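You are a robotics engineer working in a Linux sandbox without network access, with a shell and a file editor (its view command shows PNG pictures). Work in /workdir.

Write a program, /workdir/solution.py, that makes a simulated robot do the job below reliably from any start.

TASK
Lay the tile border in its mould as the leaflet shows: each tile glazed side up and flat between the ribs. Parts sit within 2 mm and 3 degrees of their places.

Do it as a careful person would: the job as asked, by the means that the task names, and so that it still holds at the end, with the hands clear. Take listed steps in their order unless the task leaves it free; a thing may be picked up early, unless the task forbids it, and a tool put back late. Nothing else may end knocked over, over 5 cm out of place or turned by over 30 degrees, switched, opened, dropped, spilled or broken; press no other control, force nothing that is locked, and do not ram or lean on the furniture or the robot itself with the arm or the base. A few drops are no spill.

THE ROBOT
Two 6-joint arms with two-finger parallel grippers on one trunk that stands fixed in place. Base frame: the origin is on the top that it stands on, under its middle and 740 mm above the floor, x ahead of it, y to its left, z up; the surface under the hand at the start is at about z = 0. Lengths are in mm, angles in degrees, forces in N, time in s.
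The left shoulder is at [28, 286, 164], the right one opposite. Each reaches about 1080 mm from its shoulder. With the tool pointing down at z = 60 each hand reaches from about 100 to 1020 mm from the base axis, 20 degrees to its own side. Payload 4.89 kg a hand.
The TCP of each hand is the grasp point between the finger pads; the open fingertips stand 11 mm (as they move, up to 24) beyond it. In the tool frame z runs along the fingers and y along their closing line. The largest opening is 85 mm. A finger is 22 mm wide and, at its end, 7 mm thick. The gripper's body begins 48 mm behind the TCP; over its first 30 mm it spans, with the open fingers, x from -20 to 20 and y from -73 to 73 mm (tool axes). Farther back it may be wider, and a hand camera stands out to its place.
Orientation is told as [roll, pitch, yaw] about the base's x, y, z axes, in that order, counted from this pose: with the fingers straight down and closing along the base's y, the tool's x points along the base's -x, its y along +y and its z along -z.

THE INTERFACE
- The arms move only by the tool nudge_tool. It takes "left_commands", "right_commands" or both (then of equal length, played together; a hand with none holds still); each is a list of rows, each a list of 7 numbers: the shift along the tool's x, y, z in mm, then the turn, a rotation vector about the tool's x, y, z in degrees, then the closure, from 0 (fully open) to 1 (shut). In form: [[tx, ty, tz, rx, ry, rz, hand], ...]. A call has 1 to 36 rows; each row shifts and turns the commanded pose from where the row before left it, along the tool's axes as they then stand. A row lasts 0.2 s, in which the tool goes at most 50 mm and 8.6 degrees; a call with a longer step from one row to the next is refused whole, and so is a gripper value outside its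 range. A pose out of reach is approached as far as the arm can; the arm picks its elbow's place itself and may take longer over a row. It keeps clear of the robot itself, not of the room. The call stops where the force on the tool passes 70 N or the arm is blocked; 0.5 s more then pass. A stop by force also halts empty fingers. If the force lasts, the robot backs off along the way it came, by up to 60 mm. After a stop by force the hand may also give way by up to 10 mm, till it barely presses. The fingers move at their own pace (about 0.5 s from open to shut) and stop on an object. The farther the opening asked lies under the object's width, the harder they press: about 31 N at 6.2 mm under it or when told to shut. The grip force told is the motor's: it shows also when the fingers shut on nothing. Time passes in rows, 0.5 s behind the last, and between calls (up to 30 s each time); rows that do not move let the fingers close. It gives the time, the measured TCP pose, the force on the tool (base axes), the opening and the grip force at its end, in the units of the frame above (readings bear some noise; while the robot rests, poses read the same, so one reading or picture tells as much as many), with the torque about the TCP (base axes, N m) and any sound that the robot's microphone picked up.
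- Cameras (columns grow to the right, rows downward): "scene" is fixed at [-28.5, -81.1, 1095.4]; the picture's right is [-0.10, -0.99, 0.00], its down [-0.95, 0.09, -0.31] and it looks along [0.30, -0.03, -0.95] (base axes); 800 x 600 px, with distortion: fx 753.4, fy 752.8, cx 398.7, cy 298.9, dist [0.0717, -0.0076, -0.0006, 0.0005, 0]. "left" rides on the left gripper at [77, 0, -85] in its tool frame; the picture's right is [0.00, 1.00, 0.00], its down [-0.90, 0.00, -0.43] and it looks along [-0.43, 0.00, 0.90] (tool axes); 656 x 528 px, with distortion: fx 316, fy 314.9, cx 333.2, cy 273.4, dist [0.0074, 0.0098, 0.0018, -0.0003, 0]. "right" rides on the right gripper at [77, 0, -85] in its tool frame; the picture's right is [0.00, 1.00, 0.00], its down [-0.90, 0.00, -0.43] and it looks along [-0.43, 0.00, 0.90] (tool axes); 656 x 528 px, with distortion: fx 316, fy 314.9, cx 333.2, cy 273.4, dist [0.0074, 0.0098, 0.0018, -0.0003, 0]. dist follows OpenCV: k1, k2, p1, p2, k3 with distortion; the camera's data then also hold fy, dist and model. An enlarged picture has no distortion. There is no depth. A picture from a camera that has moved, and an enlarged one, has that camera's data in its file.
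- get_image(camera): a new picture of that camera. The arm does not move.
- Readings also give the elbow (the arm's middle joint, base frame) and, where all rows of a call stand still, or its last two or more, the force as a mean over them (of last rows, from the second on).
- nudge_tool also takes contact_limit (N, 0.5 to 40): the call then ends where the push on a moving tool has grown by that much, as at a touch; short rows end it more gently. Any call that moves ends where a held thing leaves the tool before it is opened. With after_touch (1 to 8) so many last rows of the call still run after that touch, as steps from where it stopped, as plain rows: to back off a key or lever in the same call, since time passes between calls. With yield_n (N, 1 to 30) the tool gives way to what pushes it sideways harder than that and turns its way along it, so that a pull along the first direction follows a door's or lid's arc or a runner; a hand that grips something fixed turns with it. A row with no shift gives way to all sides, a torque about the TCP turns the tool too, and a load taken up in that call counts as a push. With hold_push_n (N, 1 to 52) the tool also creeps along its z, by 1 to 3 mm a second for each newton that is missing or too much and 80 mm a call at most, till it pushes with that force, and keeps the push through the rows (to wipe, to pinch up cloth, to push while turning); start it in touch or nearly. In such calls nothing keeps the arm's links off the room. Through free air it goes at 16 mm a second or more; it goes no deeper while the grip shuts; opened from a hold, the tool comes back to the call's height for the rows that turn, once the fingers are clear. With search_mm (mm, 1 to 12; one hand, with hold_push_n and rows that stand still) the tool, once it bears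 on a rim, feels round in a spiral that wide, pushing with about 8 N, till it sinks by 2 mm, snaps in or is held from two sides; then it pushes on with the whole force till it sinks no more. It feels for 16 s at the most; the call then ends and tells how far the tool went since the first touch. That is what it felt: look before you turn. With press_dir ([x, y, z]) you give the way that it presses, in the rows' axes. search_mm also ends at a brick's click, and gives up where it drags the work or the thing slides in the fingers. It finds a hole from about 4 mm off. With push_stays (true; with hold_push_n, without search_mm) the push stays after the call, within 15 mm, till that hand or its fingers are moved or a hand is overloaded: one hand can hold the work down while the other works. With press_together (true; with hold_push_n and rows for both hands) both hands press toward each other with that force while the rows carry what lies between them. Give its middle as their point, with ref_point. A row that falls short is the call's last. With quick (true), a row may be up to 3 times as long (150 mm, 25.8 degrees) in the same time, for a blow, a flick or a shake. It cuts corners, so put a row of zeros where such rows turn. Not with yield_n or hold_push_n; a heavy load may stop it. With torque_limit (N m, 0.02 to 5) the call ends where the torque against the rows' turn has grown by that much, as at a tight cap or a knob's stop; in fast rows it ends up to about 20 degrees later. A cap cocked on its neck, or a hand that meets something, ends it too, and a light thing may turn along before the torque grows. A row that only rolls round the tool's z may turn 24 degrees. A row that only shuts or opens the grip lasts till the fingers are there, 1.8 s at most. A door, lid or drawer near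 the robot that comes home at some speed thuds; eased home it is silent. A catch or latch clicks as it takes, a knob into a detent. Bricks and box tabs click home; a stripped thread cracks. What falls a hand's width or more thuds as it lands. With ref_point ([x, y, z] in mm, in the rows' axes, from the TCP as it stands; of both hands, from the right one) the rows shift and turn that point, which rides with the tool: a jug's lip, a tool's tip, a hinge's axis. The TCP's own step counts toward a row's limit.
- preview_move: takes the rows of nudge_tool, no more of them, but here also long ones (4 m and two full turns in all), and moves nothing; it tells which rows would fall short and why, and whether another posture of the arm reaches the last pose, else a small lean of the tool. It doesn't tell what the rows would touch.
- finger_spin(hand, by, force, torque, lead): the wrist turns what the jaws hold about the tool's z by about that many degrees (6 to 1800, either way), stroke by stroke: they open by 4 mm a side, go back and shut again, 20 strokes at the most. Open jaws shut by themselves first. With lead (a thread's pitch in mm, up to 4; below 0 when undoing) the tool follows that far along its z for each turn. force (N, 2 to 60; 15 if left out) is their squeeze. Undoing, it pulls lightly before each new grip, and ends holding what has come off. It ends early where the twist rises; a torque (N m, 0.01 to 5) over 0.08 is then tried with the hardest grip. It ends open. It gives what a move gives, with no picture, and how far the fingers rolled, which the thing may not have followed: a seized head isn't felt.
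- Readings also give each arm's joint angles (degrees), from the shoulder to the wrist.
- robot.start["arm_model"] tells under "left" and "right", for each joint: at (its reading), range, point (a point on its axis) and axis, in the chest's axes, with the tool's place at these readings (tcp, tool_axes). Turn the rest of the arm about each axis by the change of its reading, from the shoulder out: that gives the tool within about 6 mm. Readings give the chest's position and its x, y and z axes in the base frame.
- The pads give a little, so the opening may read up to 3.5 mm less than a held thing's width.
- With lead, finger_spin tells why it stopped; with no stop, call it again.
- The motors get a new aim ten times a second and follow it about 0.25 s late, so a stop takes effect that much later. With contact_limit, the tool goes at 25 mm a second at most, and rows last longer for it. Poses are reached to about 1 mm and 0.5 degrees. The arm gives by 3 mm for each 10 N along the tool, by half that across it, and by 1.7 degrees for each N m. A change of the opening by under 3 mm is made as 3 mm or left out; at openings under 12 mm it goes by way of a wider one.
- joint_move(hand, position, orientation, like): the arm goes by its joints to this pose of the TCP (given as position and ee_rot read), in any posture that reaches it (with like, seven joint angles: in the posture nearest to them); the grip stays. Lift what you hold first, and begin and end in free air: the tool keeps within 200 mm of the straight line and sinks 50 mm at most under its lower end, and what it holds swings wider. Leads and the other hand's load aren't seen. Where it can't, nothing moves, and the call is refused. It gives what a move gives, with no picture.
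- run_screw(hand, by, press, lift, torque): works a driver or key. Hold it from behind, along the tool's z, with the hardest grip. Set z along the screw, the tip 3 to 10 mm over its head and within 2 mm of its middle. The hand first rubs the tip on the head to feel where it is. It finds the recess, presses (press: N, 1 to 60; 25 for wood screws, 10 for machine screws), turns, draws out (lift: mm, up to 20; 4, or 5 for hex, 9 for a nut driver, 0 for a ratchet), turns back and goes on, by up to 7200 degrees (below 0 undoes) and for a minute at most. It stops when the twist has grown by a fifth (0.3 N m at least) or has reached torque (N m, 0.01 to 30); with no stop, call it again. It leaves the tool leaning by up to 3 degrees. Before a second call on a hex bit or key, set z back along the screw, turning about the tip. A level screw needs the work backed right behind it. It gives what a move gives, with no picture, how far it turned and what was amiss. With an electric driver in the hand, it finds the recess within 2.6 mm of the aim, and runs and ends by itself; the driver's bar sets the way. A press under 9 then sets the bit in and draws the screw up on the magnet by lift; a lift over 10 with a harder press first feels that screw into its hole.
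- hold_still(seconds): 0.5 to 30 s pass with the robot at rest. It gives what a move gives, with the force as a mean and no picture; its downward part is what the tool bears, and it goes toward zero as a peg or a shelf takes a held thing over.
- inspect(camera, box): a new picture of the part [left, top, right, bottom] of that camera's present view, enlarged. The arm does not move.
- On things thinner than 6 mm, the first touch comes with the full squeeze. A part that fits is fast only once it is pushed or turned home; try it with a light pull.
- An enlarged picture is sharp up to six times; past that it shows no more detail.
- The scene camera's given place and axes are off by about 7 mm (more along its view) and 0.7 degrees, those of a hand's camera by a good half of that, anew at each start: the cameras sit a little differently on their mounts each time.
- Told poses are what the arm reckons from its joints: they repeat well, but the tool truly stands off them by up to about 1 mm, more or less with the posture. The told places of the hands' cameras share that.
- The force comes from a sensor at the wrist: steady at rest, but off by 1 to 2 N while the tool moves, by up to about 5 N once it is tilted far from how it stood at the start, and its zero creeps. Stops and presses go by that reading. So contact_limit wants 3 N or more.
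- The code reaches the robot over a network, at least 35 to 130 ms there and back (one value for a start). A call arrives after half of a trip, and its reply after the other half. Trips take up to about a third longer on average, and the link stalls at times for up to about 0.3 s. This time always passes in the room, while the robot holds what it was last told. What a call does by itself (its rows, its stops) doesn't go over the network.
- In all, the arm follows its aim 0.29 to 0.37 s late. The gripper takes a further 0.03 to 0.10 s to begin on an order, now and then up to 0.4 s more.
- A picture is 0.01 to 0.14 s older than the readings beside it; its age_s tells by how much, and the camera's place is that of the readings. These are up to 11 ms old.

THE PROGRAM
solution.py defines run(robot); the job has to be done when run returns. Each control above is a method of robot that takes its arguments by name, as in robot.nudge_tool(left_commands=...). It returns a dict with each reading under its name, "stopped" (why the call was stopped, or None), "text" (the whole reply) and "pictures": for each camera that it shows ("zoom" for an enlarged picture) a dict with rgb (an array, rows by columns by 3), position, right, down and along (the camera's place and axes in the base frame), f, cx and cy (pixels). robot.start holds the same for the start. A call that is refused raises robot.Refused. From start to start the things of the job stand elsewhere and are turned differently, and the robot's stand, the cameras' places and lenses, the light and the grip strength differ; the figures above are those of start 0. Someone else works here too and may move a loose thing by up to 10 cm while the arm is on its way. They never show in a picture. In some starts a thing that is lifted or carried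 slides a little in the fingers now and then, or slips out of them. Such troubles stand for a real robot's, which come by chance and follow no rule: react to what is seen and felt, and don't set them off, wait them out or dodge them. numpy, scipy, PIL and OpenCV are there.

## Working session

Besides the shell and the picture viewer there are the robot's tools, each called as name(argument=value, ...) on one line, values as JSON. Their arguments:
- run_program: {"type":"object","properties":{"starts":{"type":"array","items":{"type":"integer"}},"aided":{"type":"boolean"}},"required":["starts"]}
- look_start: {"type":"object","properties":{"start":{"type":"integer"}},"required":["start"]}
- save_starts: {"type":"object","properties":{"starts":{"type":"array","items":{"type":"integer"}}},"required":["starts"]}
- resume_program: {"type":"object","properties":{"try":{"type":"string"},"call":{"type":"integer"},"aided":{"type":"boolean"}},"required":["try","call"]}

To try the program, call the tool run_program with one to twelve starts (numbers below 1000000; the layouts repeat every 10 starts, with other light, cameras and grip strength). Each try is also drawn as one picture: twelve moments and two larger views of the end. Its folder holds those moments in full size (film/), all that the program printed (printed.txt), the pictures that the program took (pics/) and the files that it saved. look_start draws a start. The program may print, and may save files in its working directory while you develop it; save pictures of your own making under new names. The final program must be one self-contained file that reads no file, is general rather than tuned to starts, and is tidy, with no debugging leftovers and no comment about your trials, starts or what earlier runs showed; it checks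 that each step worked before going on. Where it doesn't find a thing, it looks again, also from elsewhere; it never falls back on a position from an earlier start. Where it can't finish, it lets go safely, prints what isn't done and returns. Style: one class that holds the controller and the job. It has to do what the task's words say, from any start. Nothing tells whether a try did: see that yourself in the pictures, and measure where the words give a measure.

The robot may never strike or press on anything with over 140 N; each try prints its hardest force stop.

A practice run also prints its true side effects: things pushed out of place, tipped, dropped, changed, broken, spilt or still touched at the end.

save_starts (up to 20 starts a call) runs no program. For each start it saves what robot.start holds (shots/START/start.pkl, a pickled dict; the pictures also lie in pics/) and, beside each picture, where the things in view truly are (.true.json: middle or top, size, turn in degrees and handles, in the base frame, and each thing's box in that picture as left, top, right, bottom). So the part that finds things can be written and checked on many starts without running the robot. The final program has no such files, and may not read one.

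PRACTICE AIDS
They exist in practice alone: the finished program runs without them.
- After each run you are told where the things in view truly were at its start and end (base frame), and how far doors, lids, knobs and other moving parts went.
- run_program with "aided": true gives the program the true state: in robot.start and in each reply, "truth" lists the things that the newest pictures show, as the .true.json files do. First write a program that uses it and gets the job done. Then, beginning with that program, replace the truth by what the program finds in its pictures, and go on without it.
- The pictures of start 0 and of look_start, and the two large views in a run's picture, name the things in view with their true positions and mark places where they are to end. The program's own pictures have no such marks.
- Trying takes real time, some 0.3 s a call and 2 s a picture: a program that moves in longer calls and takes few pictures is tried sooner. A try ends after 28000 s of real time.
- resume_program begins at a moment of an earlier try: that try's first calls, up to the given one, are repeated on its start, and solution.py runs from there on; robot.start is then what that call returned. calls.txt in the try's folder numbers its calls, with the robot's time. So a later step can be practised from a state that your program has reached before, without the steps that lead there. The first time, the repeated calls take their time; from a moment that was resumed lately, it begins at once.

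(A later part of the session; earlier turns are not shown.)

```bash
cd /workdir && sed -n 420,830p final.py
```

```text
# ---------------------------------------------------------------- the tiles

def evidence(view, colour, near, blur):
    """A view's slopes, a glaze map and its biscuit map, smoothed by blur mm at the distance of a point."""
    scale = view.f / max((near - view.eye) @ view.axes[:, 2], 40.0)
    sigma = 0.7 * 1.25 ** max(round(np.log(blur * scale / 0.7) / np.log(1.25)), 0)
    if sigma not in view.slopes:
        tones = cv2.GaussianBlur(view.tones, (0, 0), sigma)
        sight = cv2.erode(view.sight.astype(np.float32), np.ones((2 * int(sigma / 2) + 1,) * 2))[..., None]
        gain = 1.25 * np.hypot(sigma, 0.8)
        view.slopes[sigma] = [np.dstack([cv2.Sobel(tones, -1, dx, 1 - dx, ksize=1, scale=gain) * sight, sight])
                              for dx in (1, 0)]
    return Record(view=view, slopes=view.slopes[sigma], margin=1.5 * scale + sigma,
                  colours=cv2.GaussianBlur(np.dstack([colour, view.biscuit]), (0, 0), sigma / 2))


def box_score(seen, centres, axes, size):
    """How well each of many poses of a tile matches one view: by its edges, and by its colours."""
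    view, half = seen.view, size / 2 - 0.15
    eye = np.einsum('nji,nj->ni', axes, view.eye - centres)
    facing = (EDGE_SIDES * eye[:, None] - abs(EDGE_SIDES) * half) / np.linalg.norm(eye, axis=1)[:, None, None]
    fronts = (facing > 0).sum(2)
    weight = np.where(fronts == 1, 1.0, 0.6 * (fronts == 2) * ramp(np.where(facing > 0, facing, 1).min(2), 0, 0.15))

    def pixels(local):
        return project(view, centres[:, None] + local @ axes.transpose(0, 2, 1)).astype(np.float32)

    bulge = (abs(facing).sum(2, keepdims=True) - abs(facing)) * abs(EDGE_SIDES)
    middles = EDGE_SIDES * (half - ROUNDING + ROUNDING * bulge / np.linalg.norm(bulge, axis=2, keepdims=True))
    starts = pixels(middles - 0.85 * half * EDGE_WAYS)
    runs = pixels(middles + 0.85 * half * EDGE_WAYS) - starts
    length = np.linalg.norm(runs, axis=2) + 1e-6
    normal = runs[..., ::-1] * np.float32([1, -1]) / length[..., None]
    normal *= np.sign(((starts - pixels(np.zeros((1, 3)))) * normal).sum(2, keepdims=True))

    shown = weight > 0
    points = starts[shown][:, None] + runs[shown][:, None] * np.linspace(0, 1, 8, dtype=np.float32)[:, None]
    normal = normal[shown][:, None]
    across, down = (sample(slopes, points) for slopes in seen.slopes)
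    slope = (across[..., :3] * normal[..., :1] + down[..., :3] * normal[..., 1:]).reshape(-1, 2, 4, 3).mean(2)
    strength = np.linalg.norm(slope, axis=2)
    edge, rim = np.zeros(weight.shape), np.zeros(weight.shape + (2,))
    edge[shown] = (strength / (strength + 0.3)).mean(1) + 0.3 * (1 - across[..., 3].mean(1))
    rim[shown] = sample(seen.colours, points + normal * seen.margin).mean(1)
    outline = (length * (fronts == 1))[..., None]
    around = (rim * outline).sum(1) / outline.sum(1)

    # Each face in view should show glaze, or biscuit if it is the underside, and the surroundings should not.
    spots = [pixels(face * half * np.where(way > 0, np.sign(eye), 1)[:, None])
             for face, way in zip((SIDE_SPOTS, SIDE_SPOTS[:, [1, 0, 2]], FACE_SPOTS), np.eye(3))]
    faces = np.stack([sample(seen.colours, face).mean(1) - around for face in spots], 1)
    faces = np.where((eye < 0) & (UP > 0), faces[..., 1], faces[..., 0])
    return np.average(edge, 1, weight * length), np.average(faces, 1, eye ** 2 / size)


def fit_tile(views, colours, guess, spread, count=400, solids=()):
    """The pose near a guess that matches the views best and rests among the solids.

    spread is how far it may shift along and turn about the base's axes. The search keeps several
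    poses alive and shakes them less and less, in ever sharper pictures.
    """
    rng, spread = np.random.default_rng(0), np.array(spread, float)

    def poses(x):
        tipped, spun = (Rotation.from_rotvec(x[:, 3:] * mask, degrees=True) for mask in (1 - UP, UP))
        return guess.centre + x[:, :3], (tipped * spun).as_matrix() @ guess.axes

    def scores(x):
        centres, axes = poses(x)
        edge, colour = np.mean([box_score(seen, centres, axes, guess.size) for seen in layers], 0)
        sunk, unborne = unrest(centres, axes, guess.size, solids) if solids else (0, 0)
        return edge + 0.6 * colour - 0.03 * (sunk + unborne * (spread[2] > 0)), edge, colour

    kept, width = np.vstack([np.zeros(6), rng.uniform(-1, 1, (count, 6)) * spread]), max(count // 100, 8)
    for blur in (2.5, 1.2, 0.6, 0.3):
        layers = [evidence(view, colour, guess.centre, blur) for view, colour in zip(views, colours)]
        unlike = []
        for x in kept[np.argsort(-scores(kept)[0])]:
            if len(unlike) < width and all(abs((x - other) / [1, 1, 1, 3, 3, 3]).max() > blur for other in unlike):
                unlike.append(x)
        kept, width = np.array(unlike), max(width // 2, 2)
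        for step in np.geomspace(1.3, 0.25, 4 if spread[3] == 0 else 8):
            shake = rng.normal(size=(len(kept), 40, 6)) * blur * step * [1, 1, 1, 2.5, 2.5, 2]
            shake *= rng.random(shake.shape) < 0.7
            shake[:, 0] = 0
            brood = np.clip(kept[:, None] + shake, -spread, spread)
            kept = brood[np.arange(len(kept)), scores(brood.reshape(-1, 6))[0].reshape(len(kept), -1).argmax(1)]
    score, edge, colour = scores(kept)
    best = score.argmax()
    centres, axes = poses(kept)
    return Record(centre=centres[best], axes=axes[best], size=guess.size, glaze=guess.glaze,
                  score=score[best], edge=edge[best], colour=colour[best])


def glaze_share(view, tile):
    """How much of the tile's glazed face shows its glaze."""
    face = tile.centre + (FACE_SPOTS * tile.size / 2) @ tile.axes.T
    return float(sample(view.glaze[tile.glaze] * view.sight, project(view, face)).mean())


def fit_resting(views, colours, glaze, widths, point, solids, stances):
    """The tile at a point, in the width and stance that fit best; plain flat is the likeliest."""
    solids = [box for box in solids if clearance(point, [box]) < 60]
    fits = []
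    for width, (roll, pitch, lean) in itertools.product(widths, stances):
        guess = Record(centre=np.r_[point[:2], FLOOR + 4 if lean else MAT + THICKNESS / 2], axes=turn(roll, pitch),
                       size=np.array([width, LENGTH, THICKNESS]), glaze=glaze)
        spin = 180 if 90 in (roll, pitch) else 92
        spread, count = ((20, 20, 20, lean, lean, spin), 3000) if lean else ((18, 18, 0, 0, 0, spin), 1000)
        fit = fit_tile(views, colours, guess, spread, count, solids)
        fits.append((fit.score - 0.03 * bool(lean), fit))
    return max(fits, key=lambda pair: pair[0])[1]


def find_tiles(views, wanted, grid, bar, known, solids, stances):
    """The tiles of the wanted kinds, other than the known ones; bar is the score to reach at each grid point."""
    pixels = [project(view, grid) for view in views]
    seen = sum(sample(view.sight, at) for view, at in zip(views, pixels))
    found = []
    for glaze in GLAZES:
        widths = sorted({width for name, width in wanted if name == glaze})
        signs = [view.biscuit if stances is FACE_DOWN else view.glaze[glaze] for view in views]
        untried = np.isfinite(bar) & bool(widths)
        for _ in range(8 + 2 * len(wanted)):
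            others = [corners(tile) for tile in known + found if tile.glaze == glaze or stances is FACE_DOWN]
            free = [view.sight & ~cover(view, others, 1) for view in views]
            votes = sum(sample(sign * mask, at) for sign, mask, at in zip(signs, free, pixels))
            votes = (votes / np.maximum(seen, 1.5)).astype(np.float32)
            votes = (cv2.GaussianBlur(votes, (0, 0), 3) - cv2.blur(votes, (35, 35))) * untried
            if votes.max() < (0.3 if stances is FACE_DOWN else 0.15):
                break
            index = np.unravel_index(votes.argmax(), votes.shape)
            point = grid[index]
            untried &= np.linalg.norm(grid - point, axis=2) > 22
            around = point + CORNERS * [15, 15, 0]
            using = [k for k, view in enumerate(views) if sample(view.sight, project(view, around)).min() > 0.5]
            if len(using) < 2:
                continue
            colours = [np.where(free[k], views[k].glaze[glaze], 0.3 * views[k].glaze[glaze]) for k in using]
            tile = fit_resting([views[k] for k in using], colours, glaze, widths, point,
                               solids + known + found, stances)
            if tile.edge > 0.36 and tile.colour > 0.3 and tile.score > bar[index]:
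                found.append(tile)
            sure = sum(tile.glaze == glaze and tile.score > 1 for tile in found)
            if sure >= [name for name, _ in wanted].count(glaze):
                break
    found.sort(key=lambda tile: -tile.score)
    kinds = [kind(tile) for tile in found]
    return [tile for k, tile in enumerate(found) if kinds[:k].count(kinds[k]) < wanted.count(kinds[k])]


# ---------------------------------------------------------------- the job

class TileLayer:
    """Drives the two arms, one at a time, and lays the border."""

    def __init__(self, robot):
        self.robot, self.reading = robot, robot.start
        self.hands = [Record(name=name, side=side, opening=FULL_OPENING, shift=np.zeros(3), mount=np.zeros(6),
                             gains=np.ones(3), calibrated=False, jaw_offsets=[], holding=False, at_limit=False,
                             base=np.add(robot.start['chest position'], robot.start['arm_model'][name]['point'][0]))
                      for name, side in (('right', -1), ('left', 1))]
        for hand in self.hands:
            hand.aim = self.pose(hand)
        self.active = None
        self.mould, self.cuts, self.cells = None, ALL_CUTS, []
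        self.loose, self.lost, self.mat, self.just_sighted = [], 0, None, False
        self.rng = np.random.default_rng(0)

    # ------------------------------------------------------------ moving

    def pose(self, hand):
        return np.r_[self.reading[hand.name + '_position'] - hand.shift, self.reading[hand.name + '_ee_rot']]

    def gap(self, hand):
        return self.reading[hand.name + '_opening']

    def rows(self, hand, way, step, swing):
        """The rows that lead from the hand's present aim through the poses of a way."""
        rows = []
        for start, goal in zip([hand.aim] + way, way):
            change = goal - start
            count = int(np.ceil(max(1, np.linalg.norm(change[:3]) / step, abs(change[3:]).sum() / swing)))
            poses = np.linspace(start, goal, count + 1)
            for a, b in zip(poses, poses[1:]):
                back = tool_axes(a).T
                twist = Rotation.from_matrix(back @ tool_axes(b)).as_rotvec(degrees=True)
                rows.append(np.r_[back @ (b - a)[:3], twist, 1 - hand.opening / FULL_OPENING].tolist())
        return rows

    def reachable(self, hand, way):
        try:
            reply = self.robot.preview_move(**{hand.name + '_commands': self.rows(hand, way, 150, 45)})
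        except self.robot.Refused:
            return False
        return 'every row is in reach' in reply['text']

    def move(self, hand, way, opening=None, step=40, **options):
        """Follow a way of poses; tell whether the hand came to its end without a stop."""
        if opening is not None:
            hand.opening = min(opening, FULL_OPENING)
        rows = self.rows(hand, way, step, 8)
        for first in range(0, len(rows), 36):
            self.reading = self.robot.nudge_tool(**{hand.name + '_commands': rows[first:first + 36]}, **options)
            if self.reading['stopped']:
                break
        error = self.pose(hand) - way[-1]
        # Rows add up from the commanded pose, which no reading tells: small errors are mostly tracking noise.
        hand.aim = self.pose(hand) - (0 if self.reading['stopped'] else np.clip(0.6 * error, -0.35, 0.35))
        there = np.linalg.norm(error[:3]) < 2.5 and abs(wrap(error[3:])).max() < 2.5
        hand.at_limit |= not (there or self.reading['stopped'] or 'hold_push_n' in options)
        return there and not self.reading['stopped']

    def ease_off(self, hand):
        """If the arm has fallen short of its aim, raise the hand away from that limit of its reach."""
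        if hand.at_limit:
            outward = backed(hand.aim, WRIST_LENGTH)[:2] - hand.base[:2]
            outward /= np.linalg.norm(outward)
            escapes = [np.r_[hand.aim[:3] + np.r_[out * outward, 25], lean * hand.aim[3:5], hand.aim[5]]
                       for lean in (1, 0.7, 0.4) for out in (30, 60, -30)]
            escape = next((pose for pose in escapes if self.reachable(hand, [pose])), None)
            hand.at_limit = escape is None
            if escape is not None:
                self.move(hand, [escape])

    def set_jaws(self, hand, opening):
        self.move(hand, [hand.aim], opening)

    def feel(self, hand, way):
        """Follow a way slowly; tell whether the hand came to its end without touching anything."""
        return self.move(hand, way, step=4, contact_limit=4)

    def ease_in(self, hand, pose, *before):
        """Come in along the fingers as far as a touch allows, settling first so far before the pose."""
        if self.feel(hand, [backed(pose, distance) for distance in before]):
            self.feel(hand, [pose])

    def way_to(self, hand, goal, height=TRAVEL_HEIGHT):
        """Up, across and down to a goal; the hand turns only well clear of its arm's base."""
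        def clear(pose):
            outward = pose[:2] - hand.base[:2]
            return np.r_[hand.base[:2] + outward * max(1, 265 / np.linalg.norm(outward)), pose[2:]]

        start, end = (at_height(pose, max(pose[2], height)) for pose in (hand.aim, goal))
        way = [hand.aim]
        for pose in (start, clear(start), clear(end), end, goal):
            if abs(pose - way[-1]).max() > 0.01:
                way.append(pose)
        return way[1:] or way

    def go(self, hand, goal, opening=None):
        for _ in range(2):
            self.ease_off(hand)
            if self.move(hand, self.way_to(hand, goal), opening):
                return True
        return False

    def park(self, hand):
        self.go(hand, upright([400, hand.side * 330], 330, 0))

    def use(self, hand):
        """Clear the way for one hand by parking the other."""
        if self.active and self.active is not hand:
            self.park(self.active)
        self.active = hand
        self.ease_off(hand)

    def in_time(self):
        return self.reading['time_s'] < TIME_LIMIT

    def hands_by_nearness(self, point):
        return sorted(self.hands, key=lambda hand: -hand.side * (point[1] - self.mould[1] / 2))

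    # ------------------------------------------------------------ looking

    def look(self, hand, box=None):
        if box is None:
            picture = self.robot.get_image(camera=hand.name)['pictures'][hand.name]
        else:
            picture = self.robot.inspect(camera=hand.name, box=box)['pictures']['zoom']
        arms = np.vstack([self.arm_line(arm) for arm in self.hands])
        return make_view(picture, self.pose(hand), self.gap(hand), hand, arms)

    def arm_line(self, hand):
        """Points along an arm's base, shoulder and upper arm, which can stand before the camera."""
        model = self.robot.start['arm_model'][hand.name]
        swing = (self.reading[hand.name + '_joint angles'][0] - model['at'][0]) * np.array(model['axis'][0])
        aside = Rotation.from_rotvec(swing, degrees=True).apply(np.subtract(model['point'][1], model['point'][0]))
        joints = [hand.base * (1 - UP), hand.base, hand.base + aside, self.reading[hand.name + '_elbow'] + aside]
        return np.vstack([np.linspace(a, b, 10) for a, b in zip(joints, joints[1:])])

    def look_from(self, hand, poses):
        """A view from the first of the poses that the hand reaches, or None."""
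        self.use(hand)
        for pose in poses:
            if self.reachable(hand, self.way_to(hand, pose)) and self.go(hand, pose, FULL_OPENING):
                return self.look(hand)
        return None

    def look_around(self, hand, point, distance):
        """Views of a point from three sides."""
        target, twist = np.r_[point[:2], FLOOR], self.rng.uniform(-12, 12)
        views = [self.look_from(hand, [gaze(target, distance, lean, yaw + twist) for lean in leans])
                 for yaw, leans in ((90, (-15, 0, 15, 30)), (0, (5, 20, 35)), (-90, (-15, 0, 15, 30)))]
        return [view for view in views if view]

    # ------------------------------------------------------------ what is where

    def in_cell(self, cell):
        """The tile of a cell as it lies once laid."""
        return Record(centre=on_mould(self.mould, [cell.u, cell.v, THICKNESS / 2]), axes=turn(yaw=self.mould[3]),
                      size=cell.size, glaze=cell.glaze)

    def laid(self):
        return [self.in_cell(cell) for cell in self.cells if cell.laid]

    def plate(self):
        return Record(centre=on_mould(self.mould, [*PLATE.mean(0), -PLATE_THICKNESS]), axes=turn(yaw=self.mould[3]),
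                      size=np.r_[np.ptp(PLATE, axis=0), 2 * PLATE_THICKNESS])

    def grounds(self):
        """The table, the mat and the mould's plate."""
        table = Record(centre=-50 * UP, axes=np.eye(3), size=np.array([4000.0, 4000.0, 100.0]))
        return [table, self.plate()] + ([self.mat] if self.mat else [])

    def obstacles(self, but=None):
        ribs = Record(centre=self.mould[:3], axes=turn(yaw=self.mould[3]),
                      size=np.array([UNITS * PITCH + 2, 2 * ROW + 2, 2 * RIB_HEIGHT]))
        return [self.plate(), ribs] + self.laid() + [tile for tile in self.loose if tile is not but]

    def missing(self):
        """The kinds of tile that the empty cells want and that aren't known to lie anywhere."""
        wanted = [kind(cell) for cell in self.cells if not cell.laid]
        for tile in self.loose:
            if kind(tile) in wanted:
                wanted.remove(kind(tile))
        return wanted

    def forget(self, tile):
        self.loose = [other for other in self.loose if other is not tile]

    def sight_mould(self, hand):
        """Search the table for the mould."""
        for x, y in ((330, 60), (330, -150), (330, 270), (450, 0), (400, 400), (400, -300)):
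            view = self.look_from(hand, [np.array([x, hand.side * y, 330, 0, 10, 0])])
            fit = view and find_mould(view, self.cuts)
            laid = sum(cell.laid for cell in self.cells) / max(len(self.cells), 1)
            if fit and fit.share > 0.5 - 0.35 * laid:
                return np.r_[fit.mould[:2], FLOOR, fit.mould[3]]
        return None

    def calibrate_hand(self, hand, mould):
        """Find how the hand's camera sits, and the mould as this hand meets it, by views and a touch."""
        hand.mount, hand.shift, hand.gains, hand.calibrated = np.zeros(6), np.zeros(3), np.ones(3), False
        hand.aim = self.pose(hand)
        across = wrap(mould[3] + 90, 180) + 90
        views = [self.look_from(hand, [upright(mould, 170, across - 90)])]
        fits = [views[0] and find_mould(views[0], self.cuts)]
        if not fits[0] or fits[0].share < 0.5:
            return False
        mould = fits[0].mould
        cuts = present_cuts(views, mould)
        guesses = [mould + [x, y, 0, 0] for x, y in itertools.product((0, -10, 10), repeat=2)]
        for u, z, yaw in ((0, 100, -180), (0, 100, 0), (-80, 80, 0), (80, 80, 0)):
            view = self.look_from(hand, [upright(on_mould(mould, [u, 0, 0]), z, across + yaw)])
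            fit = view and match_mould(view, guesses, cuts)
            if fit and fit.share > 0.6:
                views.append(view)
                fits.append(fit)
        if len(views) < 3:
            return False
        _, mould, error = calibrate(views, fits, cuts, FLOOR)
        cuts = present_cuts(views, mould)
        cells = cells_between(cuts)
        if error > 0.35 or max(cell.size[0] for cell in cells) > LENGTH:
            return False

        wide = min(cells, key=lambda cell: abs(cell.u) - 10 * cell.size[0])
        spot = upright(on_mould(mould, [wide.u, wide.v, 0]), FLOOR + tip_reach(PRESS_OPENING), across)
        self.go(hand, backed(spot, 25), PRESS_OPENING)
        floor = self.touch(hand, backed(spot, -25))
        self.move(hand, [at_height(hand.aim, TRAVEL_HEIGHT)])
        if floor is None:
            return False
        for view in views:
            set_mount(view, np.zeros(6))
        hand.mount, mould, _ = calibrate(views, fits, cuts, floor)
        view = self.look(hand)
        if fit_mould(view, mould, cuts, view.sight, (1.5,), [1, 1, 1, 3]).share < 0.65:
            return False

        middles = on_mould(mould, [[cell.u, cell.v, 0] for cell in cells])
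        floors = np.vstack([sample(view.rgb * view.sight[..., None], project(view, middles)) for view in views])
        tint = np.median([rgb / rgb[1] for rgb in floors if rgb[1] > 5], 0)
        if self.mould is None:
            self.mould, self.cuts, self.cells = np.r_[mould[:2], FLOOR, mould[3]], cuts, cells
        hand.gains, hand.shift, hand.calibrated = FLOOR_TINT / tint, (mould - self.mould)[:3], True
        hand.shift[:2] *= np.linalg.norm(hand.shift[:2]) < 4
        hand.aim[:3] -= hand.shift
        self.mould = mould - np.r_[hand.shift, 0]
        return True

    def touch(self, hand, deepest):
        """Press the fingertips lightly on what is below, and give its height, or None."""
        if self.feel(hand, [deepest]):
            return None
        self.move(hand, [hand.aim] * 5, hold_push_n=6)
        return self.pose(hand)[2] - tip_reach(self.gap(hand))
```

```bash
cd /workdir && sed -n 830,1260p final.py
```

```text
    def read_leaflet(self):
        """Give each cell its glaze from the leaflet's picture of the finished border."""
        for y, x in ((430, 390), (260, 390), (590, 380), (60, 390), (350, 330), (510, 330)):
            for hand in self.hands:
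                view = self.look_from(hand, [np.array([x, hand.side * y, 315, 0, lean, 0]) for lean in (-25, -15)])
                sure, glazes = read_pattern(view, self.cells) if view else (0, [])
                if sure > 0.5:
                    for cell, glaze in zip(self.cells, glazes):
                        cell.glaze = glaze
                    return True
        return False

    def off_mat(self, points):
        return clearance(points * (1 - UP), [self.mat]) if self.mat else np.zeros(points.shape[:-1])

    def scan(self, hand, point, distance, *stance_lists):
        """Look at the place around a point for tiles that are missing. A find off the mat has to be a sure one."""
        views = self.look_around(hand, point, distance)
        spans = (np.arange(middle - share * distance, middle + share * distance, 3.0)
                 for middle, share in zip(point, (0.6, 0.7)))
        grid = np.stack(np.meshgrid(*spans, [FLOOR + 4]), -1)[:, :, 0]
        beyond = self.off_mat(grid)
        for stances in stance_lists:
            if len(views) > 1 and self.missing():
                bar = (np.where(beyond < 10, 0.8, np.inf) if stances is FACE_DOWN
                       else np.select([beyond < 25, beyond < 70], [0.7, 0.95], np.inf))
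                known = self.laid() + self.loose
                self.loose += find_tiles(views, self.missing(), grid, bar, known, self.grounds(), stances)

    def outline_mat(self):
        """The mat reaches a little beyond the mould and the kit that lie on it."""
        axes = turn(yaw=self.mould[3])
        points = np.vstack([corners(box) for box in [self.plate()] + self.loose]) @ axes
        self.mat = Record(centre=axes @ (points.min(0) + points.max(0)) / 2 * (1 - UP), axes=axes,
                          size=np.r_[np.ptp(points, axis=0)[:2] + 24, 2 * MAT])

    def search(self, point=None):
        """Look for the missing tiles: first about a point, then farther and farther around the mould."""
        places = [] if point is None else [(point[:2], 220), (point[:2], 300)]
        places += [(self.mould[:2] + offset, 300) for offset in ([0, 0], [0, 230], [0, -230], [110, 150], [110, -150],
                                                                 [40, 350], [40, -350])]
        for place, distance in places:
            if len(self.missing()) > (0 if point is None else self.lost) and self.in_time():
                self.scan(self.hands_by_nearness(place)[0], place, distance, FALLEN, FACE_DOWN)
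        self.lost = len(self.missing())

    def free_spots(self, tile):
        """Places on the mat to set a tile down, the roomy and near ones first."""
        spans = (np.arange(-half, half, 8) for half in self.mat.size[:2] / 2 - 38)
        grid = itertools.product(*spans, [MAT + THICKNESS / 2])
        spots = self.mat.centre + np.array(list(grid)) @ self.mat.axes.T
        room = clearance(spots, self.obstacles(tile))
        merit = np.minimum(room, 52) - 0.06 * np.linalg.norm(spots - tile.centre, axis=1)
        merit -= sum(np.maximum(285 - np.linalg.norm(spots[:, :2] - hand.base[:2], axis=1), 0) for hand in self.hands)
        chosen = []
        for spot in spots[np.argsort(-merit)]:
            if len(chosen) < 6 and all(apart(spot, other) > 25 for other in chosen):
                chosen.append(spot)
        return chosen

    # ------------------------------------------------------------ planning grips

    def has_room(self, pose, grip, obstacles, ground):
        """Whether the hand can come in open, along its fingers, and shut at this pose."""
        wide = hand_outline(grip.opening)
        local = np.vstack([hand_outline(grip.width), hand_outline((grip.width + grip.opening) / 2)]
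                          + [wide - back * UP for back in (0, 8, 16, 30)])
        points = pose[:3] + local @ tool_axes(pose).T
        return points[:, 2].min() > ground + 1.2 and clearance(points, obstacles).min() > 1.0

    def grip_pose(self, tile, grip):
        return pose_of(tile.centre + tile.axes @ grip.offset, tile.axes @ grip.axes)

    def strain(self, hand, pose):
        """How awkward a pose is: the wrist near the arm's base or far off the mat, the camera turned far round."""
        wrist = backed(pose, WRIST_LENGTH)[:3]
        return (3 * max(WRIST_NEAREST + 8 - apart(wrist, hand.base), 0) + 3 * max(self.off_mat(wrist) - 95, 0)
                + 0.04 * abs(pose[5] - 70) + 0.5 * max(abs(pose[5]) - 115, 0))

    def grips(self, hand, tile):
        """The grips for which there is room, each as deep as it can be. A square one can lay the tile."""
        obstacles = [box for box in self.obstacles(tile) if apart(box.centre, tile.centre) < 300]
        ground = min(MAT, corners(tile)[:, 2].min() + 0.5)
        grips = []
        for axis, sign in itertools.product((1, 0), (1, -1)):
            closing, width = sign * tile.axes[:, axis], tile.size[axis]
            if abs(closing[2]) > 0.7:
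                continue
            plumb = closing * closing[2] - UP
            plumb /= np.linalg.norm(plumb)
            ways = [Rotation.from_rotvec(lean * closing, degrees=True).apply(plumb)
                    for lean in (15, -15, 25, -25, 35, -35, 50, -50)]
            for way in ways + ([] if tilt(tile) < 3 else [plumb]) + ([-tile.axes[:, 2]] if tilt(tile) < 55 else []):
                axes = np.stack([np.cross(closing, way), closing, way], 1)
                aligned = way @ tile.axes[:, 2] < -0.9999
                for depth, aside, play in itertools.product((3, 2, 1, 0, -1, -2), (0, 6, -6), (17, 9)):
                    grip = Record(axes=tile.axes.T @ axes, width=width, opening=width + play, depth=depth,
                                  offset=tile.axes.T @ axes @ [aside, 0, depth - tip_reach(width)],
                                  square=aligned and width == LENGTH and aside == 0 and depth >= 0)
                    pose = self.grip_pose(tile, grip)
                    if self.has_room(pose, grip, obstacles, ground):
                        slant = np.degrees(np.arccos(min(-way[2], 1)))
                        grip.cost = (self.strain(hand, pose) + 0.3 * slant + 3 * (3 - depth) + abs(aside)
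                                     + 3 * (play < 17) + 4 * (width < LENGTH) - 40 * grip.square)
                        grips.append(grip)
                        break
        return sorted(grips, key=lambda grip: grip.cost)

    def can_work_at(self, hand, pose):
        """Whether the hand reaches a pose from above with something to spare, its wrist staying near the mat."""
        inward = hand.base[:2] - pose[:2]
        spare = pose + np.r_[7 * inward / np.linalg.norm(inward), -4, 0, 0, 0]
        wrist = backed(pose, WRIST_LENGTH)[:3]
        return (apart(wrist, hand.base) > WRIST_NEAREST - 15 and self.off_mat(wrist) < 105
                and self.reachable(hand, self.way_to(hand, backed(pose, STANDOFF)) + [pose, spare]))

    def laying_yaw(self, hand, cell):
        """The yaw at which the hand reaches a cell, best with its camera over the empty cells, or None."""
        for yaw in (wrap(self.mould[3] + 180), wrap(self.mould[3])):
            if self.can_work_at(hand, upright(self.in_cell(cell).centre, LAID_TOP + 14, yaw)):
                return yaw
        return None

    def landing(self, hand, tile, grip, stance=0):
        """The pose at which a tile in this grip can be set down, and how it then rests, or None.

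        The stance is its tilt at rest: 0 for glazed side up, 90 for on its side, 180 for face down.
        A tile that is being turned may be let go somewhat short of that, and then falls the rest of the way.
        """
        slacks = (0,) if abs(tilt(tile) - stance) < 45 else (0, 5, -5, 10, -10) if stance else (0, 20, -20, 40, -40)
        obstacles, now, options = self.obstacles(tile), self.grip_pose(tile, grip), []
        for spot, angle, slack in itertools.product(self.free_spots(tile), {stance, wrap(-stance)}, slacks):
            turns = np.outer([angle, angle + slack], grip.axes[:, 1])
            resting, tipped = Rotation.from_rotvec(turns, degrees=True).as_matrix()
            if (tipped @ grip.axes)[2, 2] > -0.6:
                continue
            for twist in (0, 45, -45, 90, -90):
                about = turn(yaw=wrap(now[5] + twist) - pose_of(spot, tipped @ grip.axes)[5])
                rest, held = (Record(centre=np.r_[spot[:2], MAT + abs(axes[2]) @ tile.size / 2], axes=about @ axes,
                                     size=tile.size, glaze=tile.glaze) for axes in (resting, tipped))
                pose = self.grip_pose(held, grip)
                if clearance(corners(rest), obstacles).min() > 4 and self.has_room(pose, grip, obstacles, MAT - 3):
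                    cost = self.strain(hand, pose) + 0.3 * (len(options) + abs(slack)) + 0.03 * abs(twist)
                    options.append((cost, pose, rest))
        options.sort(key=lambda option: option[0])
        return next(((pose, rest) for _, pose, rest in options[:8] if self.can_work_at(hand, pose)), None)

    # ------------------------------------------------------------ handling tiles

    def refind(self, tile):
        """Give up what was known of a tile's place and look for it."""
        self.forget(tile)
        self.search(tile.centre)

    def let_go(self, hand, opening):
        self.set_jaws(hand, opening)
        hand.holding = False

    def pick(self, hand, tile, grip):
        """Check a tile from close by and grip it. Give where its middle is in the tool's frame, or None."""
        if not self.go(hand, backed(self.grip_pose(tile, grip), STANDOFF), grip.opening):
            return None
        view = self.look(hand, CLOSE_UP)
        same = cover(view, [corners(other) for other in self.laid() if other.glaze == tile.glaze])
        colour = view.glaze[tile.glaze] * np.where(same & ~cover(view, [corners(tile)]), 0.3, 1).astype(np.float32)
        fit = fit_tile([view], [colour], tile, (8, 8, 0, 0, 0, 10))
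        moved = apart(fit.centre, tile.centre)
        if fit.edge < 0.28 or fit.score < 0.55 or moved > 7.5:
            self.refind(tile)
            return None
        tile.centre, tile.axes = fit.centre, fit.axes
        if moved > 4:
            return None
        pose = self.grip_pose(tile, grip)
        self.move(hand, [backed(pose, 30)])
        self.ease_in(hand, pose, 8)
        if np.linalg.norm((self.pose(hand) - pose)[:3]) < 2.5:
            self.set_jaws(hand, grip.width - 9)
            hand.holding = abs(self.gap(hand) - grip.width) < 3
            if hand.holding:
                self.forget(tile)
                now = self.pose(hand)
                return (tile.centre - now[:3]) @ tool_axes(now) * [1, 0, 1]
            self.let_go(hand, grip.opening)
        self.move(hand, [backed(hand.aim, STANDOFF)])
        self.refind(tile)
        return None

    def carry(self, hand, tile, grip, goal, over):
        """Carry the held tile to above a goal; look for it if it slips out.

        It goes low, with just the room below it to come to lie clear of the fingertips.
        """
        level = max([LAID_TOP] + [corners(other)[:, 2].max() for other in self.loose]) + THICKNESS
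        start, swing = hand.aim, np.interp(tilt(tile), [5, 10, 90], [0, 6, 15])
        lifted = at_height(start, start[2] + max(level - corners(tile)[:, 2].min(), 15) + swing)
        above = at_height(goal, goal[2] + level - over + swing * (over < FLOOR))
        self.move(hand, [lifted] + self.way_to(Record(aim=lifted, base=hand.base), above, 0), step=30)
        if hand.at_limit:
            self.go(hand, above)
        if self.gap(hand) > grip.width - 4:
            return True
        hand.holding = False
        here = self.pose(hand)[:2]
        self.search(here + (start[:2] - here) * min(1, 45 / max(apart(start, here), 1)))
        return False

    def set_down(self, hand, tile, grip, pose, rest):
        if self.carry(hand, tile, grip, pose, MAT):
            self.feel(hand, [at_height(pose, pose[2] - 12)])
            self.let_go(hand, grip.opening)
            self.move(hand, [backed(hand.aim, STANDOFF)])
            self.loose.append(rest)

    def shift(self, tile):
        """Move a tile to a free spot, if it can be a quarter turn nearer to glazed side up; tell if it was tried."""
        quarters = round(tilt(tile) / 90)
        stances = [0, 90, 180][max(quarters - 1, 0):quarters + 1]
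        for stance, hand in itertools.product(stances, self.hands_by_nearness(tile.centre)):
            self.use(hand)
            for grip in self.grips(hand, tile)[:20 + 16 * quarters]:
                landing = self.can_work_at(hand, self.grip_pose(tile, grip)) and self.landing(hand, tile, grip, stance)
                if landing:
                    if self.pick(hand, tile, grip) is not None:
                        self.set_down(hand, tile, grip, *landing)
                    return True
        return False

    def drag(self, tile):
        """Press on a tile that no grip has room for, slide it to where one has, and look for it again."""
        self.forget(tile)
        hand = self.hands_by_nearness(tile.centre)[0]
        self.use(hand)
        over = upright(tile.centre, corners(tile)[:, 2].max() + tip_reach(PRESS_OPENING) + 8,
                       wrap(heading(tile) - 70, 180) + 70)
        for angle in (0, 180, 90, 270):
            step = 20 * turn(yaw=self.mould[3] + angle)[:, 0]
            moved = Record(**{**vars(tile), 'centre': tile.centre + step})
            skin = moved.centre + (SKIN * tile.size / 2) @ tile.axes.T
            if clearance(skin, self.laid() + self.loose).min() > 0 and self.grips(hand, moved):
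                if self.can_work_at(hand, over) and self.go(hand, over, PRESS_OPENING):
                    if self.touch(hand, backed(over, -16)) is not None:
                        self.move(hand, [hand.aim + np.r_[step, 0, 0, 0]], step=3.5, hold_push_n=5)
                    self.move(hand, [backed(hand.aim, STANDOFF)])
                break
        self.search(tile.centre)

    def track_mould(self, view, held=()):
        """Bring the mould's pose up to date from a near view; tell whether it is still about there."""
        sight = view.sight & ~cover(view, [corners(tile) for tile in self.laid() + self.loose + list(held)], 2)
        fit = fit_mould(view, self.mould, self.cuts, sight, (4, 2, 1.2), [0.5, 0.5, 3, 3])
        if fit.matched.sum() >= 6 and fit.share > 0.5:
            self.mould = np.r_[fit.mould[:2], FLOOR, fit.mould[3]]
        sighted, self.just_sighted = self.just_sighted, False
        return fit.seen.sum() < 10 or fit.share > (0.25 if sighted else 0.55)

    def see_held(self, hand, view, tile, offset):
        """The held tile, which may have slid down, as the view shows it; None if it no longer sits squarely."""
        axes = tool_axes(view.pose)
        held = Record(centre=view.pose[:3] + axes @ offset, axes=axes @ DOWN, size=tile.size, glaze=tile.glaze)
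        whole = Record(**{**vars(view), 'sight': view.frame, 'slopes': {}})
        lower = Record(**{**vars(held), 'centre': held.centre - 4 * UP})
        fit = fit_tile([whole], [view.glaze[tile.glaze] * view.sight], lower, (2, 2, 7, 0, 0, 0))
        forward, sideways, down = (fit.centre - held.centre) @ axes
        # The depth is poorly seen, so a shift forward counts as the slide down that would look the same.
        slide = down + forward * (offset[2] - CAMERA[2]) / CAMERA[0]
        if fit.edge < 0.35 or fit.colour < 0.2 or not -4.5 < slide < 9:
            return None
        if fit.colour > 0.75:
            hand.jaw_offsets.append(sideways)
        held.centre = held.centre + axes @ [0, np.median(hand.jaw_offsets or [0]), max(slide, 0)]
        return held

    def lay(self, hand, tile, grip, cell, yaw):
        """Take a tile with a square grip and put it into its cell."""
        offset = self.pick(hand, tile, grip)
        if offset is None:
            return
        home = self.in_cell(cell)
        if not self.carry(hand, tile, grip, upright(home.centre, home.centre[2] + offset[2], yaw), FLOOR):
            return
        view = self.look(hand)
        held = self.see_held(hand, view, tile, offset)
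        in_place = held is None or self.track_mould(view, [held])
        if held is None or not in_place:
            self.set_down(hand, tile, grip, *(self.landing(hand, tile, grip) or (self.grip_pose(tile, grip), tile)))
            if not in_place:
                self.refind_mould(hand)
            return
        home = self.in_cell(cell)
        pose = upright(view.pose[:3] + home.centre - held.centre, home.centre[2] + offset[2],
                       yaw + wrap(self.mould[3] - yaw, 180))
        self.ease_in(hand, backed(pose, -2), 16, 13)
        self.let_go(hand, LENGTH + 8)
        self.seat(hand, cell, home, pose[5])

    def refind_mould(self, hand):
        mould = self.sight_mould(hand)
        if mould is not None:
            self.mould, self.just_sighted = mould, True

    def seat(self, hand, cell, tile, yaw):
        """Press a tile home, sliding it there from where it lies and rubbing it in if it rests on a rib."""
        self.forget(tile)
        home, top = self.in_cell(cell), corners(tile)[:, 2].max()
        over = upright(tile.centre, top + tip_reach(PRESS_OPENING) + 8,
                       yaw + wrap(heading(tile) - self.mould[3], 90 if cell.size[0] == LENGTH else 180))
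        self.move(hand, self.way_to(hand, over, over[2] if apart(hand.aim, over) < 5 else TRAVEL_HEIGHT))
        self.set_jaws(hand, PRESS_OPENING)
        height = self.touch(hand, at_height(over, LAID_TOP + tip_reach(PRESS_OPENING) - 5))
        for radius in (3, 5):
            if height is None or not LAID_TOP + 1.3 < height < top + RIB_HEIGHT + 2:
                break
            middle = upright(home.centre, hand.aim[2], yaw)
            rub = [middle + np.r_[turn(yaw=yaw + angle)[:, 0] * radius, 0, 0, 0]
                   for angle in (0, 180, 90, 270, 45, 225, 135, 315)]
            self.move(hand, [middle] + rub + [middle] * 3, step=3.5, hold_push_n=5)
            height = self.pose(hand)[2] - tip_reach(PRESS_OPENING)
        self.move(hand, [backed(hand.aim, 10)])
        self.go(hand, upright(home.centre, TRAVEL_HEIGHT, yaw), 66)
        flush = height is not None and abs(height - LAID_TOP) < 1.3
        cell.laid = flush and glaze_share(self.look(hand, CLOSE_UP), home) > 0.5
        if not cell.laid:
            self.search(home.centre)

    def try_cell(self, cell, attempt):
        """One step toward filling a cell: clear it, lay its tile, or bring that to where it can be laid from."""
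        home = self.in_cell(cell)
        strays = [tile for tile in self.loose
                  if kind(tile) != kind(cell) and tile.centre[2] > FLOOR and apart(tile.centre, home.centre) < 70]
        if strays and attempt < 4:
            if not self.shift(strays[0]):
                self.drag(strays[0])
            return
        # A tile that is in the way on the mould goes first, then the one that is easiest to reach.
        tiles = sorted((tile for tile in self.loose if kind(tile) == kind(cell)),
                       key=lambda tile: (clearance(corners(tile), [self.plate()]).min() > 10 and tile.centre[2] < FLOOR,
                                         -min(apart(tile.centre, hand.base) for hand in self.hands)))
        tile = tiles[attempt // 6 % len(tiles)]
        off = apart(tile.centre, home.centre)
        askew = abs(wrap(heading(tile) - self.mould[3], 90))
        nearly_in = off < 6 and tile.centre[2] < LAID_TOP and askew < 8 and tilt(tile) < 14
        for hand in self.hands_by_nearness(tile.centre):
            self.use(hand)
            yaw = self.laying_yaw(hand, cell)
            if yaw is None:
                continue
            if nearly_in and attempt % 4 < 3:
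                return self.seat(hand, cell, tile, yaw)
            for grip in self.grips(hand, tile):
                if grip.square and self.can_work_at(hand, self.grip_pose(tile, grip)):
                    return self.lay(hand, tile, grip, cell, yaw)
            if self.shift(tile):
                return
            if off < 45 and tilt(tile) < 45:
                return self.seat(hand, cell, tile, yaw)
        self.drag(tile)

    def fill(self, cell):
        for attempt in range(10):
            if cell.laid or not self.in_time():
                return
            if kind(cell) not in map(kind, self.loose):
                self.search()
            if kind(cell) not in map(kind, self.loose):
                return
            self.try_cell(cell, attempt)

    def check_border(self):
        """Look at the whole border; a cell that doesn't show its tile counts as empty again."""
        views = self.look_around(self.active, self.mould, 260)
        for cell in self.cells:
            if cell.laid and views:
                cell.laid = max(glaze_share(view, self.in_cell(cell)) for view in views) > 0.5

    # ------------------------------------------------------------ the whole job

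    def prepare(self):
        """Learn the mould, the pattern and the kit; give what stands in the way, if anything."""
        for hand in self.hands:
            self.move(hand, self.way_to(hand, upright([400, hand.side * 330], 330, 0), 340))
        for hand in self.hands:
            for attempt in range(3):
                mould = self.sight_mould(hand) if attempt or self.mould is None else self.mould
                if mould is not None and self.calibrate_hand(hand, mould):
                    break
            else:
                return 'the mould was not found'
        if not self.read_leaflet():
            return 'the leaflet could not be read'
        for hand in self.hands:
            self.scan(hand, self.mould[:2] + [15, hand.side * 215], 330, FLAT)
        self.outline_mat()
        self.search()
        return None

    def work(self):
        trouble = self.prepare()
        if trouble:
            return trouble
        for _ in range(3):
            for cell in self.cells:
                self.fill(cell)
            self.check_border()
            if all(cell.laid for cell in self.cells):
                return None
        return 'some tiles could not be laid'

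    def finish(self, trouble):
        """Set down what is still held, take the hands away and tell what isn't done."""
        for hand in self.hands:
            if hand.holding:
                self.feel(hand, [at_height(hand.aim, MAT + 15)])
                self.let_go(hand, self.gap(hand) + 10)
        if self.active:
            self.park(self.active)
        if trouble:
            print('Not done:', trouble)
        for cell in self.cells:
            if not cell.laid:
                print(f'Not laid: the {cell.glaze or "unknown"} tile at u = {cell.u:.0f} mm, v = {cell.v:.0f} mm')


def run(robot):
    layer = TileLayer(robot)
    try:
        trouble = layer.work()
    except robot.Refused as refusal:
        trouble = f'a call was refused ({refusal})'
    layer.finish(trouble)
```

```bash
cd /workdir && head -90 runs/017_start42/trace.txt; ls runs/017_start42
```

```text
# call 0
> try_cell cell(red,91.0,-26.0) 0 t 1187.7
> shift red23 [238.6 -74.3  26.9] yaw -89.3 tilt 166.3 e0.74 c0.99 t 1187.7
   mv r [ 400. -330.  330.    0.    0.    0.] err [ 0.4 -0.4 -0.7  0.3 -0.1  0.2] op 85.2 F [0.6, -0.3, -0.9]  
   mv l [400. 330. 330.   0.   0.   0.] err [-0.3 -0.4 -0.5 -0.2 -0.3  0. ] op 66.0 F [0.3, -0.5, -0.9]  
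   mv r [ 400. -330.  330.    0.    0.    0.] err [ 0.3  0.7  0.3 -0.3  0.   0.1] op 85.2 F [0.5, -0.6, -0.7]  
< shift False
> shift red23 [238.6 -74.3  26.9] yaw -89.3 tilt 166.3 e0.74 c0.99 t 1200.5
   mv l [400. 330. 330.   0.   0.   0.] err [-0.3 -0.4 -0.5 -0.2 -0.3  0. ] op 66.0 F [0.1, -0.4, -0.8]  
   mv r [ 400. -330.  330.    0.    0.    0.] err [ 0.3  0.6  0.2 -0.3  0.   0.1] op 85.2 F [0.4, -0.7, -0.2]  
   mv l [400. 330. 330.   0.   0.   0.] err [ 0.1 -0.5  0.9  0.2  0.1  0. ] op 66.5 F [0.5, -0.8, -1.3]  
   mv r [ 400. -330.  330.    0.    0.    0.] err [ 0.3 -0.7 -0.1  0.2 -0.1  0.1] op 85.2 F [0.6, -0.4, -0.2]  
< shift False
> drag red23 [238.6 -74.3  26.9] yaw -89.3 tilt 166.3 e0.74 c0.99 t 1210.9
   mv l [400. 330. 330.   0.   0.   0.] err [ 0.  -0.5 -0.4  0.2  0.   0. ] op 66.0 F [0.0, -0.5, -0.9]  
   mv r [238.6 -74.3  67.7   0.    0.   90.7] err [-0.1  0.5  0.1  0.2 -0.1  0. ] op 24.0 F [1.0, -0.4, 0.0]  
   mv r [238.6 -74.3  51.7   0.    0.   90.7] err [-0.1  0.8  7.2  0.2 -0.1 -0.1] op 24.0 F [0.1, -0.2, 1.2] [4]  the force on the tool changed by as much as 
   mv r [238.5 -73.5  58.9   0.2  -0.1  90.6] err [ 0.3  0.1 -0.1 -0.2  0.   0. ] op 24.5 F [-1.0, -1.0, 6.0] [6] 
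< touch 34.90
   mv r [239.1 -93.5  58.9   0.1  -0.1  90.6] err [-0.2  1.2 -0.6 -0.  -0.3  0. ] op 24.5 F [0.4, 1.5, 4.3] [5] 
   mv r [239.1 -92.9 116.6   0.1  -0.2  90.6] err [-0.7 -0.3 -1.6 -0.1  0.   0. ] op 24.0 F [0.7, -0.5, -0.3]  
> scan right [238.6 -74.3] 220   t 1224.1
   mv r [239.2 -77.7 152.8   0.  -15.   98.7] err [-0.3 -0.4 -0.8 -0.3  0.4 -0.1] op 85.2 F [0.6, -0.7, -0.5]  
   pic 0
   mv r [280.6 -67.8 146.    0.    5.    8.7] err [ 0.1  0.2  0.4 -0.2  0.1 -0.1] op 85.2 F [0.1, -0.7, -0.1]  
   pic 1
   mv r [238.1 -70.8 152.8   0.  -15.  -81.3] err [-0.5  0.  -0.5 -0.1  0.  -0. ] op 85.2 F [0.9, -0.7, -0.5]  
   pic 2
   find 0  [('red', 23)] 0.0s
   find 1 down [('red', 23)] 2.4s
       red23 [239.2 -86.9  26.4] yaw 91.5 tilt 169.9 e0.70 c0.98
# call 25
> try_cell cell(red,91.0,-26.0) 1 t 1233.3
> shift red23 [239.2 -86.9  26.4] yaw 91.5 tilt 169.9 e0.70 c0.98 t 1233.3
   mv r [ 400. -330.  330.    0.    0.    0.] err [ 0.8 -0.2  0.2  0.   0.   0.2] op 85.2 F [0.7, 0.0, -0.2]  
   mv l [400. 330. 330.   0.   0.   0.] err [ 0.1 -0.4 -0.3  0.2  0.   0. ] op 66.0 F [0.4, -0.8, -1.1]  
> pick right red23 [239.2 -86.9  26.4] yaw 91.5 tilt 169.9 e0.70 c0.98 grip(w23.0 d-1 op40.0 sqFalse) t 1244.9
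   mv r [ 239.6 -101.4  108.    10.1   -0.     1.6] err [-0.6 -0.4 -0.3 -0.2  0.   0.1] op 40.5 F [0.5, -0.3, 0.3]  
   pic 3
   fit red23 [239.1 -86.6  26.4] yaw 91.1 tilt 169.9 e0.76 c0.98 d [-0.1  0.3  0. ]
   mv r [239.3 -96.2  80.4  10.1   0.    1.2] err [ 1.   0.1 -0.1  0.  -0.  -0.1] op 40.5 F [0.8, -0.4, 0.4]  
   mv r [239.2 -92.3  58.8  10.1   0.    1.2] err [-0.2  0.2 -0.5  0.  -0.  -0. ] op 40.5 F [0.4, 0.1, 0.3] [4] 
   mv r [239.2 -90.9  50.9  10.1   0.    1.2] err [-0.2  0.2  0.2  0.  -0.  -0.1] op 40.5 F [0.9, -0.3, 0.3] [4] 
   mv r [239.1 -90.8  51.   10.1   0.    1.2] err [-0.1  0.1  0.1  0.  -0.  -0.1] op 23.1 F [0.5, -0.4, 0.5]  
< pick [-0.2 -0.  25.1]
> set_down right red23 [239.1 -86.6  26.4] yaw 91.1 tilt 169.9 e0.70 c0.98 grip(w23.0 d-1 op40.0 sqFalse) [ 240.5 -165.4   39.9    0.     0.5   46.6] red23 [ 240.4 -165.6   15. ] yaw 136.6 tilt 180.0 t 1255.0
   mv r [ 240.5 -165.4   88.9    0.     0.5   46.6] err [-0.3  0.4 -0.7 -0.  -0.2  0.2] op 23.1 F [0.7, -0.2, 0.2]  
< carry True
   mv r [ 240.5 -165.4   27.9    0.     0.5   46.6] err [ 0.3  0.1 11.8 -0.  -0.2  0.1] op 23.1 F [1.0, -0.3, 1.6] [4] : the force on the tool changed by as much as
   mv r [ 240.8 -165.3   39.7    0.     0.3   46.7] err [ 0.   0.  -0.1  0.   0.1  0. ] op 40.0 F [1.1, -0.4, 0.5]  
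   mv r [ 241.  -165.    97.7    0.     0.3   46.7] err [-0.3 -0.4  0.3  0.  -0.1  0. ] op 40.0 F [0.9, 0.0, -0.1]  
< shift True
# call 52
> try_cell cell(red,91.0,-26.0) 2 t 1263.7
> shift red23 [ 240.4 -165.6   15. ] yaw 136.6 tilt 180.0 t 1263.7
> pick right red23 [ 240.4 -165.6   15. ] yaw 136.6 tilt 180.0 grip(w49.0 d2 op66.0 sqFalse) t 1263.7
   mv r [ 211.8 -138.5   81.7   -0.   -35.   -43.4] err [-0.4 -0.  -0.1 -0.2 -0.   0. ] op 66.0 F [1.5, -1.3, 0.9]  
   pic 4
   fit red23 [ 239.1 -162.8   15. ] yaw 136.3 tilt 180.0 e0.49 c0.99 d [-1.3  2.7  0. ]
   mv r [ 222.2 -146.7   58.7   -0.   -35.   -43.7] err [-0.7  0.   0.2 -0.3  0.1  0.3] op 66.0 F [1.3, -1.3, 1.1]  
   mv r [ 231.3 -155.4   40.7   -0.   -35.   -43.7] err [-0.1 -0.1 -0.2 -0.3  0.1 -0.2] op 66.0 F [1.5, -0.6, 0.9] [4] 
   mv r [ 234.6 -158.6   34.2   -0.   -35.   -43.7] err [-0.6  0.2 -0.3 -0.3  0.1 -0.2] op 66.0 F [1.7, -1.0, 1.1] [4] 
   mv r [ 234.3 -158.5   34.1   -0.1  -35.   -43.8] err [-0.3  0.2  0.  -0.2  0.1  0.4] op 48.8 F [1.4, -0.5, 1.9]  
< pick [ 5.4  0.  19.5]
> set_down right red23 [ 239.1 -162.8   15. ] yaw 136.3 tilt 180.0 grip(w49.0 d2 op66.0 sqFalse) [ 258.2 -165.1   30.7    0.    45.     1.6] red23 [ 240.4 -165.6   20.5] yaw -178.4 tilt 90.0 t 1274.9
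   mv r [ 258.2 -165.1   79.7    0.    45.     1.6] err [ 0.3 -0.2 -0.1 -0.  -0.3  0. ] op 48.8 F [-0.9, -1.2, -0.9]  
< carry True
   mv r [ 258.2 -165.1   18.7    0.    45.     1.6] err [ 0.3 -0.1 15.3 -0.2 -0.3 -0.2] op 48.8 F [-0.5, -1.6, 1.5] [4] : the force on the tool changed by as much as
   mv r [ 258.5 -165.2   34.    -0.2   44.7    1.4] err [ 0.   0.  -0.1  0.   0.   0. ] op 66.0 F [-0.3, -1.4, -0.8]  
   mv r [ 299.3 -164.    75.2   -0.2   44.7    1.4] err [ 0.2 -0.4 -0.3  0.1  0.3  0. ] op 66.0 F [-1.0, -1.7, -1.4]  
< shift True
# call 77
> try_cell cell(red,91.0,-26.0) 3 t 1285.0
> shift red23 [ 240.4 -165.6   20.5] yaw -178.4 tilt 90.0 t 1285.0
> pick right red23 [ 240.4 -165.6   20.5] yaw -178.4 tilt 90.0 grip(w49.0 d3 op66.0 sqFalse) t 1285.0
   mv r [ 240.4 -165.6   96.7    0.     0.     1.6] err [ 0.  -0.5  0.7  0.2  0.1  0. ] op 66.0 F [1.0, -0.3, -0.2]  
   pic 5
   fit red23 [ 242.6 -164.4   20.5] yaw -178.7 tilt 90.0 e0.59 c0.94 d [2.2 1.1 0. ]
   mv r [ 242.6 -164.4   68.7    0.     0.     1.3] err [-0.6 -0.2 -0.3  0.1  0.3  0.3] op 66.0 F [0.7, -0.2, 0.3]  
   mv r [ 242.6 -164.4   46.7    0.     0.     1.3] err [-0.1 -0.3  0.3  0.2  0.2 -0.2] op 66.0 F [0.7, -0.1, 0.6] [4] 
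   mv r [ 242.6 -164.4   38.7    0.     0.     1.3] err [ 0.2 -0.2 -0.1  0.2  0.2 -0.2] op 66.0 F [0.7, -0.6, 0.6] [4] 
   mv r [ 242.7 -164.5   38.7    0.1    0.1    1.2] err [ 0.1  0.1  0.4 -0.4 -0.4 -0.1] op 48.8 F [0.5, -0.6, 1.2]  
< pick [ 0.3  0.  18.6]
> set_down right red23 [ 242.6 -164.4   20.5] yaw -178.7 tilt 90.0 grip(w49.0 d3 op66.0 sqFalse) [ 250.  -155.4   32.7   -0.    50.    46.6] red23 [ 240.4 -165.6   15. ] yaw -133.4 tilt 0.0 t 1294.0
   mv r [ 250.  -155.4   81.7   -0.    50.    46.6] err [-0.6 -0.9  0.2 -0.2  0.  -0.1] op 48.8 F [-0.1, -2.2, -1.9]  
< carry True
   mv r [ 250.  -155.4   20.7   -0.    50.    46.6] err [-0.1  0.2 12.  -0.1  0.  -0.1] op 48.8 F [0.5, -2.7, 0.9] [4] : the force on the tool changed by as much as
   mv r [ 249.9 -155.2   32.7   -0.1   50.    46.5] err [0. 0. 0. 0. 0. 0.] op 66.0 F [0.3, -2.6, -0.3]  
   mv r [ 280.4 -122.9   70.    -0.1   50.    46.5] err [-0.2 -0.6  0.   0.  -0.1  0. ] op 66.0 F [-0.2, -3.2, -1.2]  
< shift True
calls.txt
film
film.png
log.pkl
pics
printed.txt
solution.py
states.pkl
trace.txt
```

```bash
cd /workdir && python - <<'E'
s=open('final.py').read()
old='''        It goes low, with just the room below it to come to lie clear of the fingertips.
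'''
new='''        It goes low, one tile's thickness above what lies about, so that a dropped tile falls clear of the fingers.
'''
assert old in s
s=s.replace(old,new)
open('final.py','w').write(s)
E
awk 'length>120' final.py; cp final.py my/final_v5.py; cp final.py solution.py; python -c "import ast;ast.parse(open('solution.py').read())"; grep -n "open(\|pickle\|imwrite\|truth" solution.py; wc solution.py; python -m pyflakes solution.py 2>&1 | head
```

```text
 1260  7879 64780 solution.py
python3.13: No module named pyflakes
```

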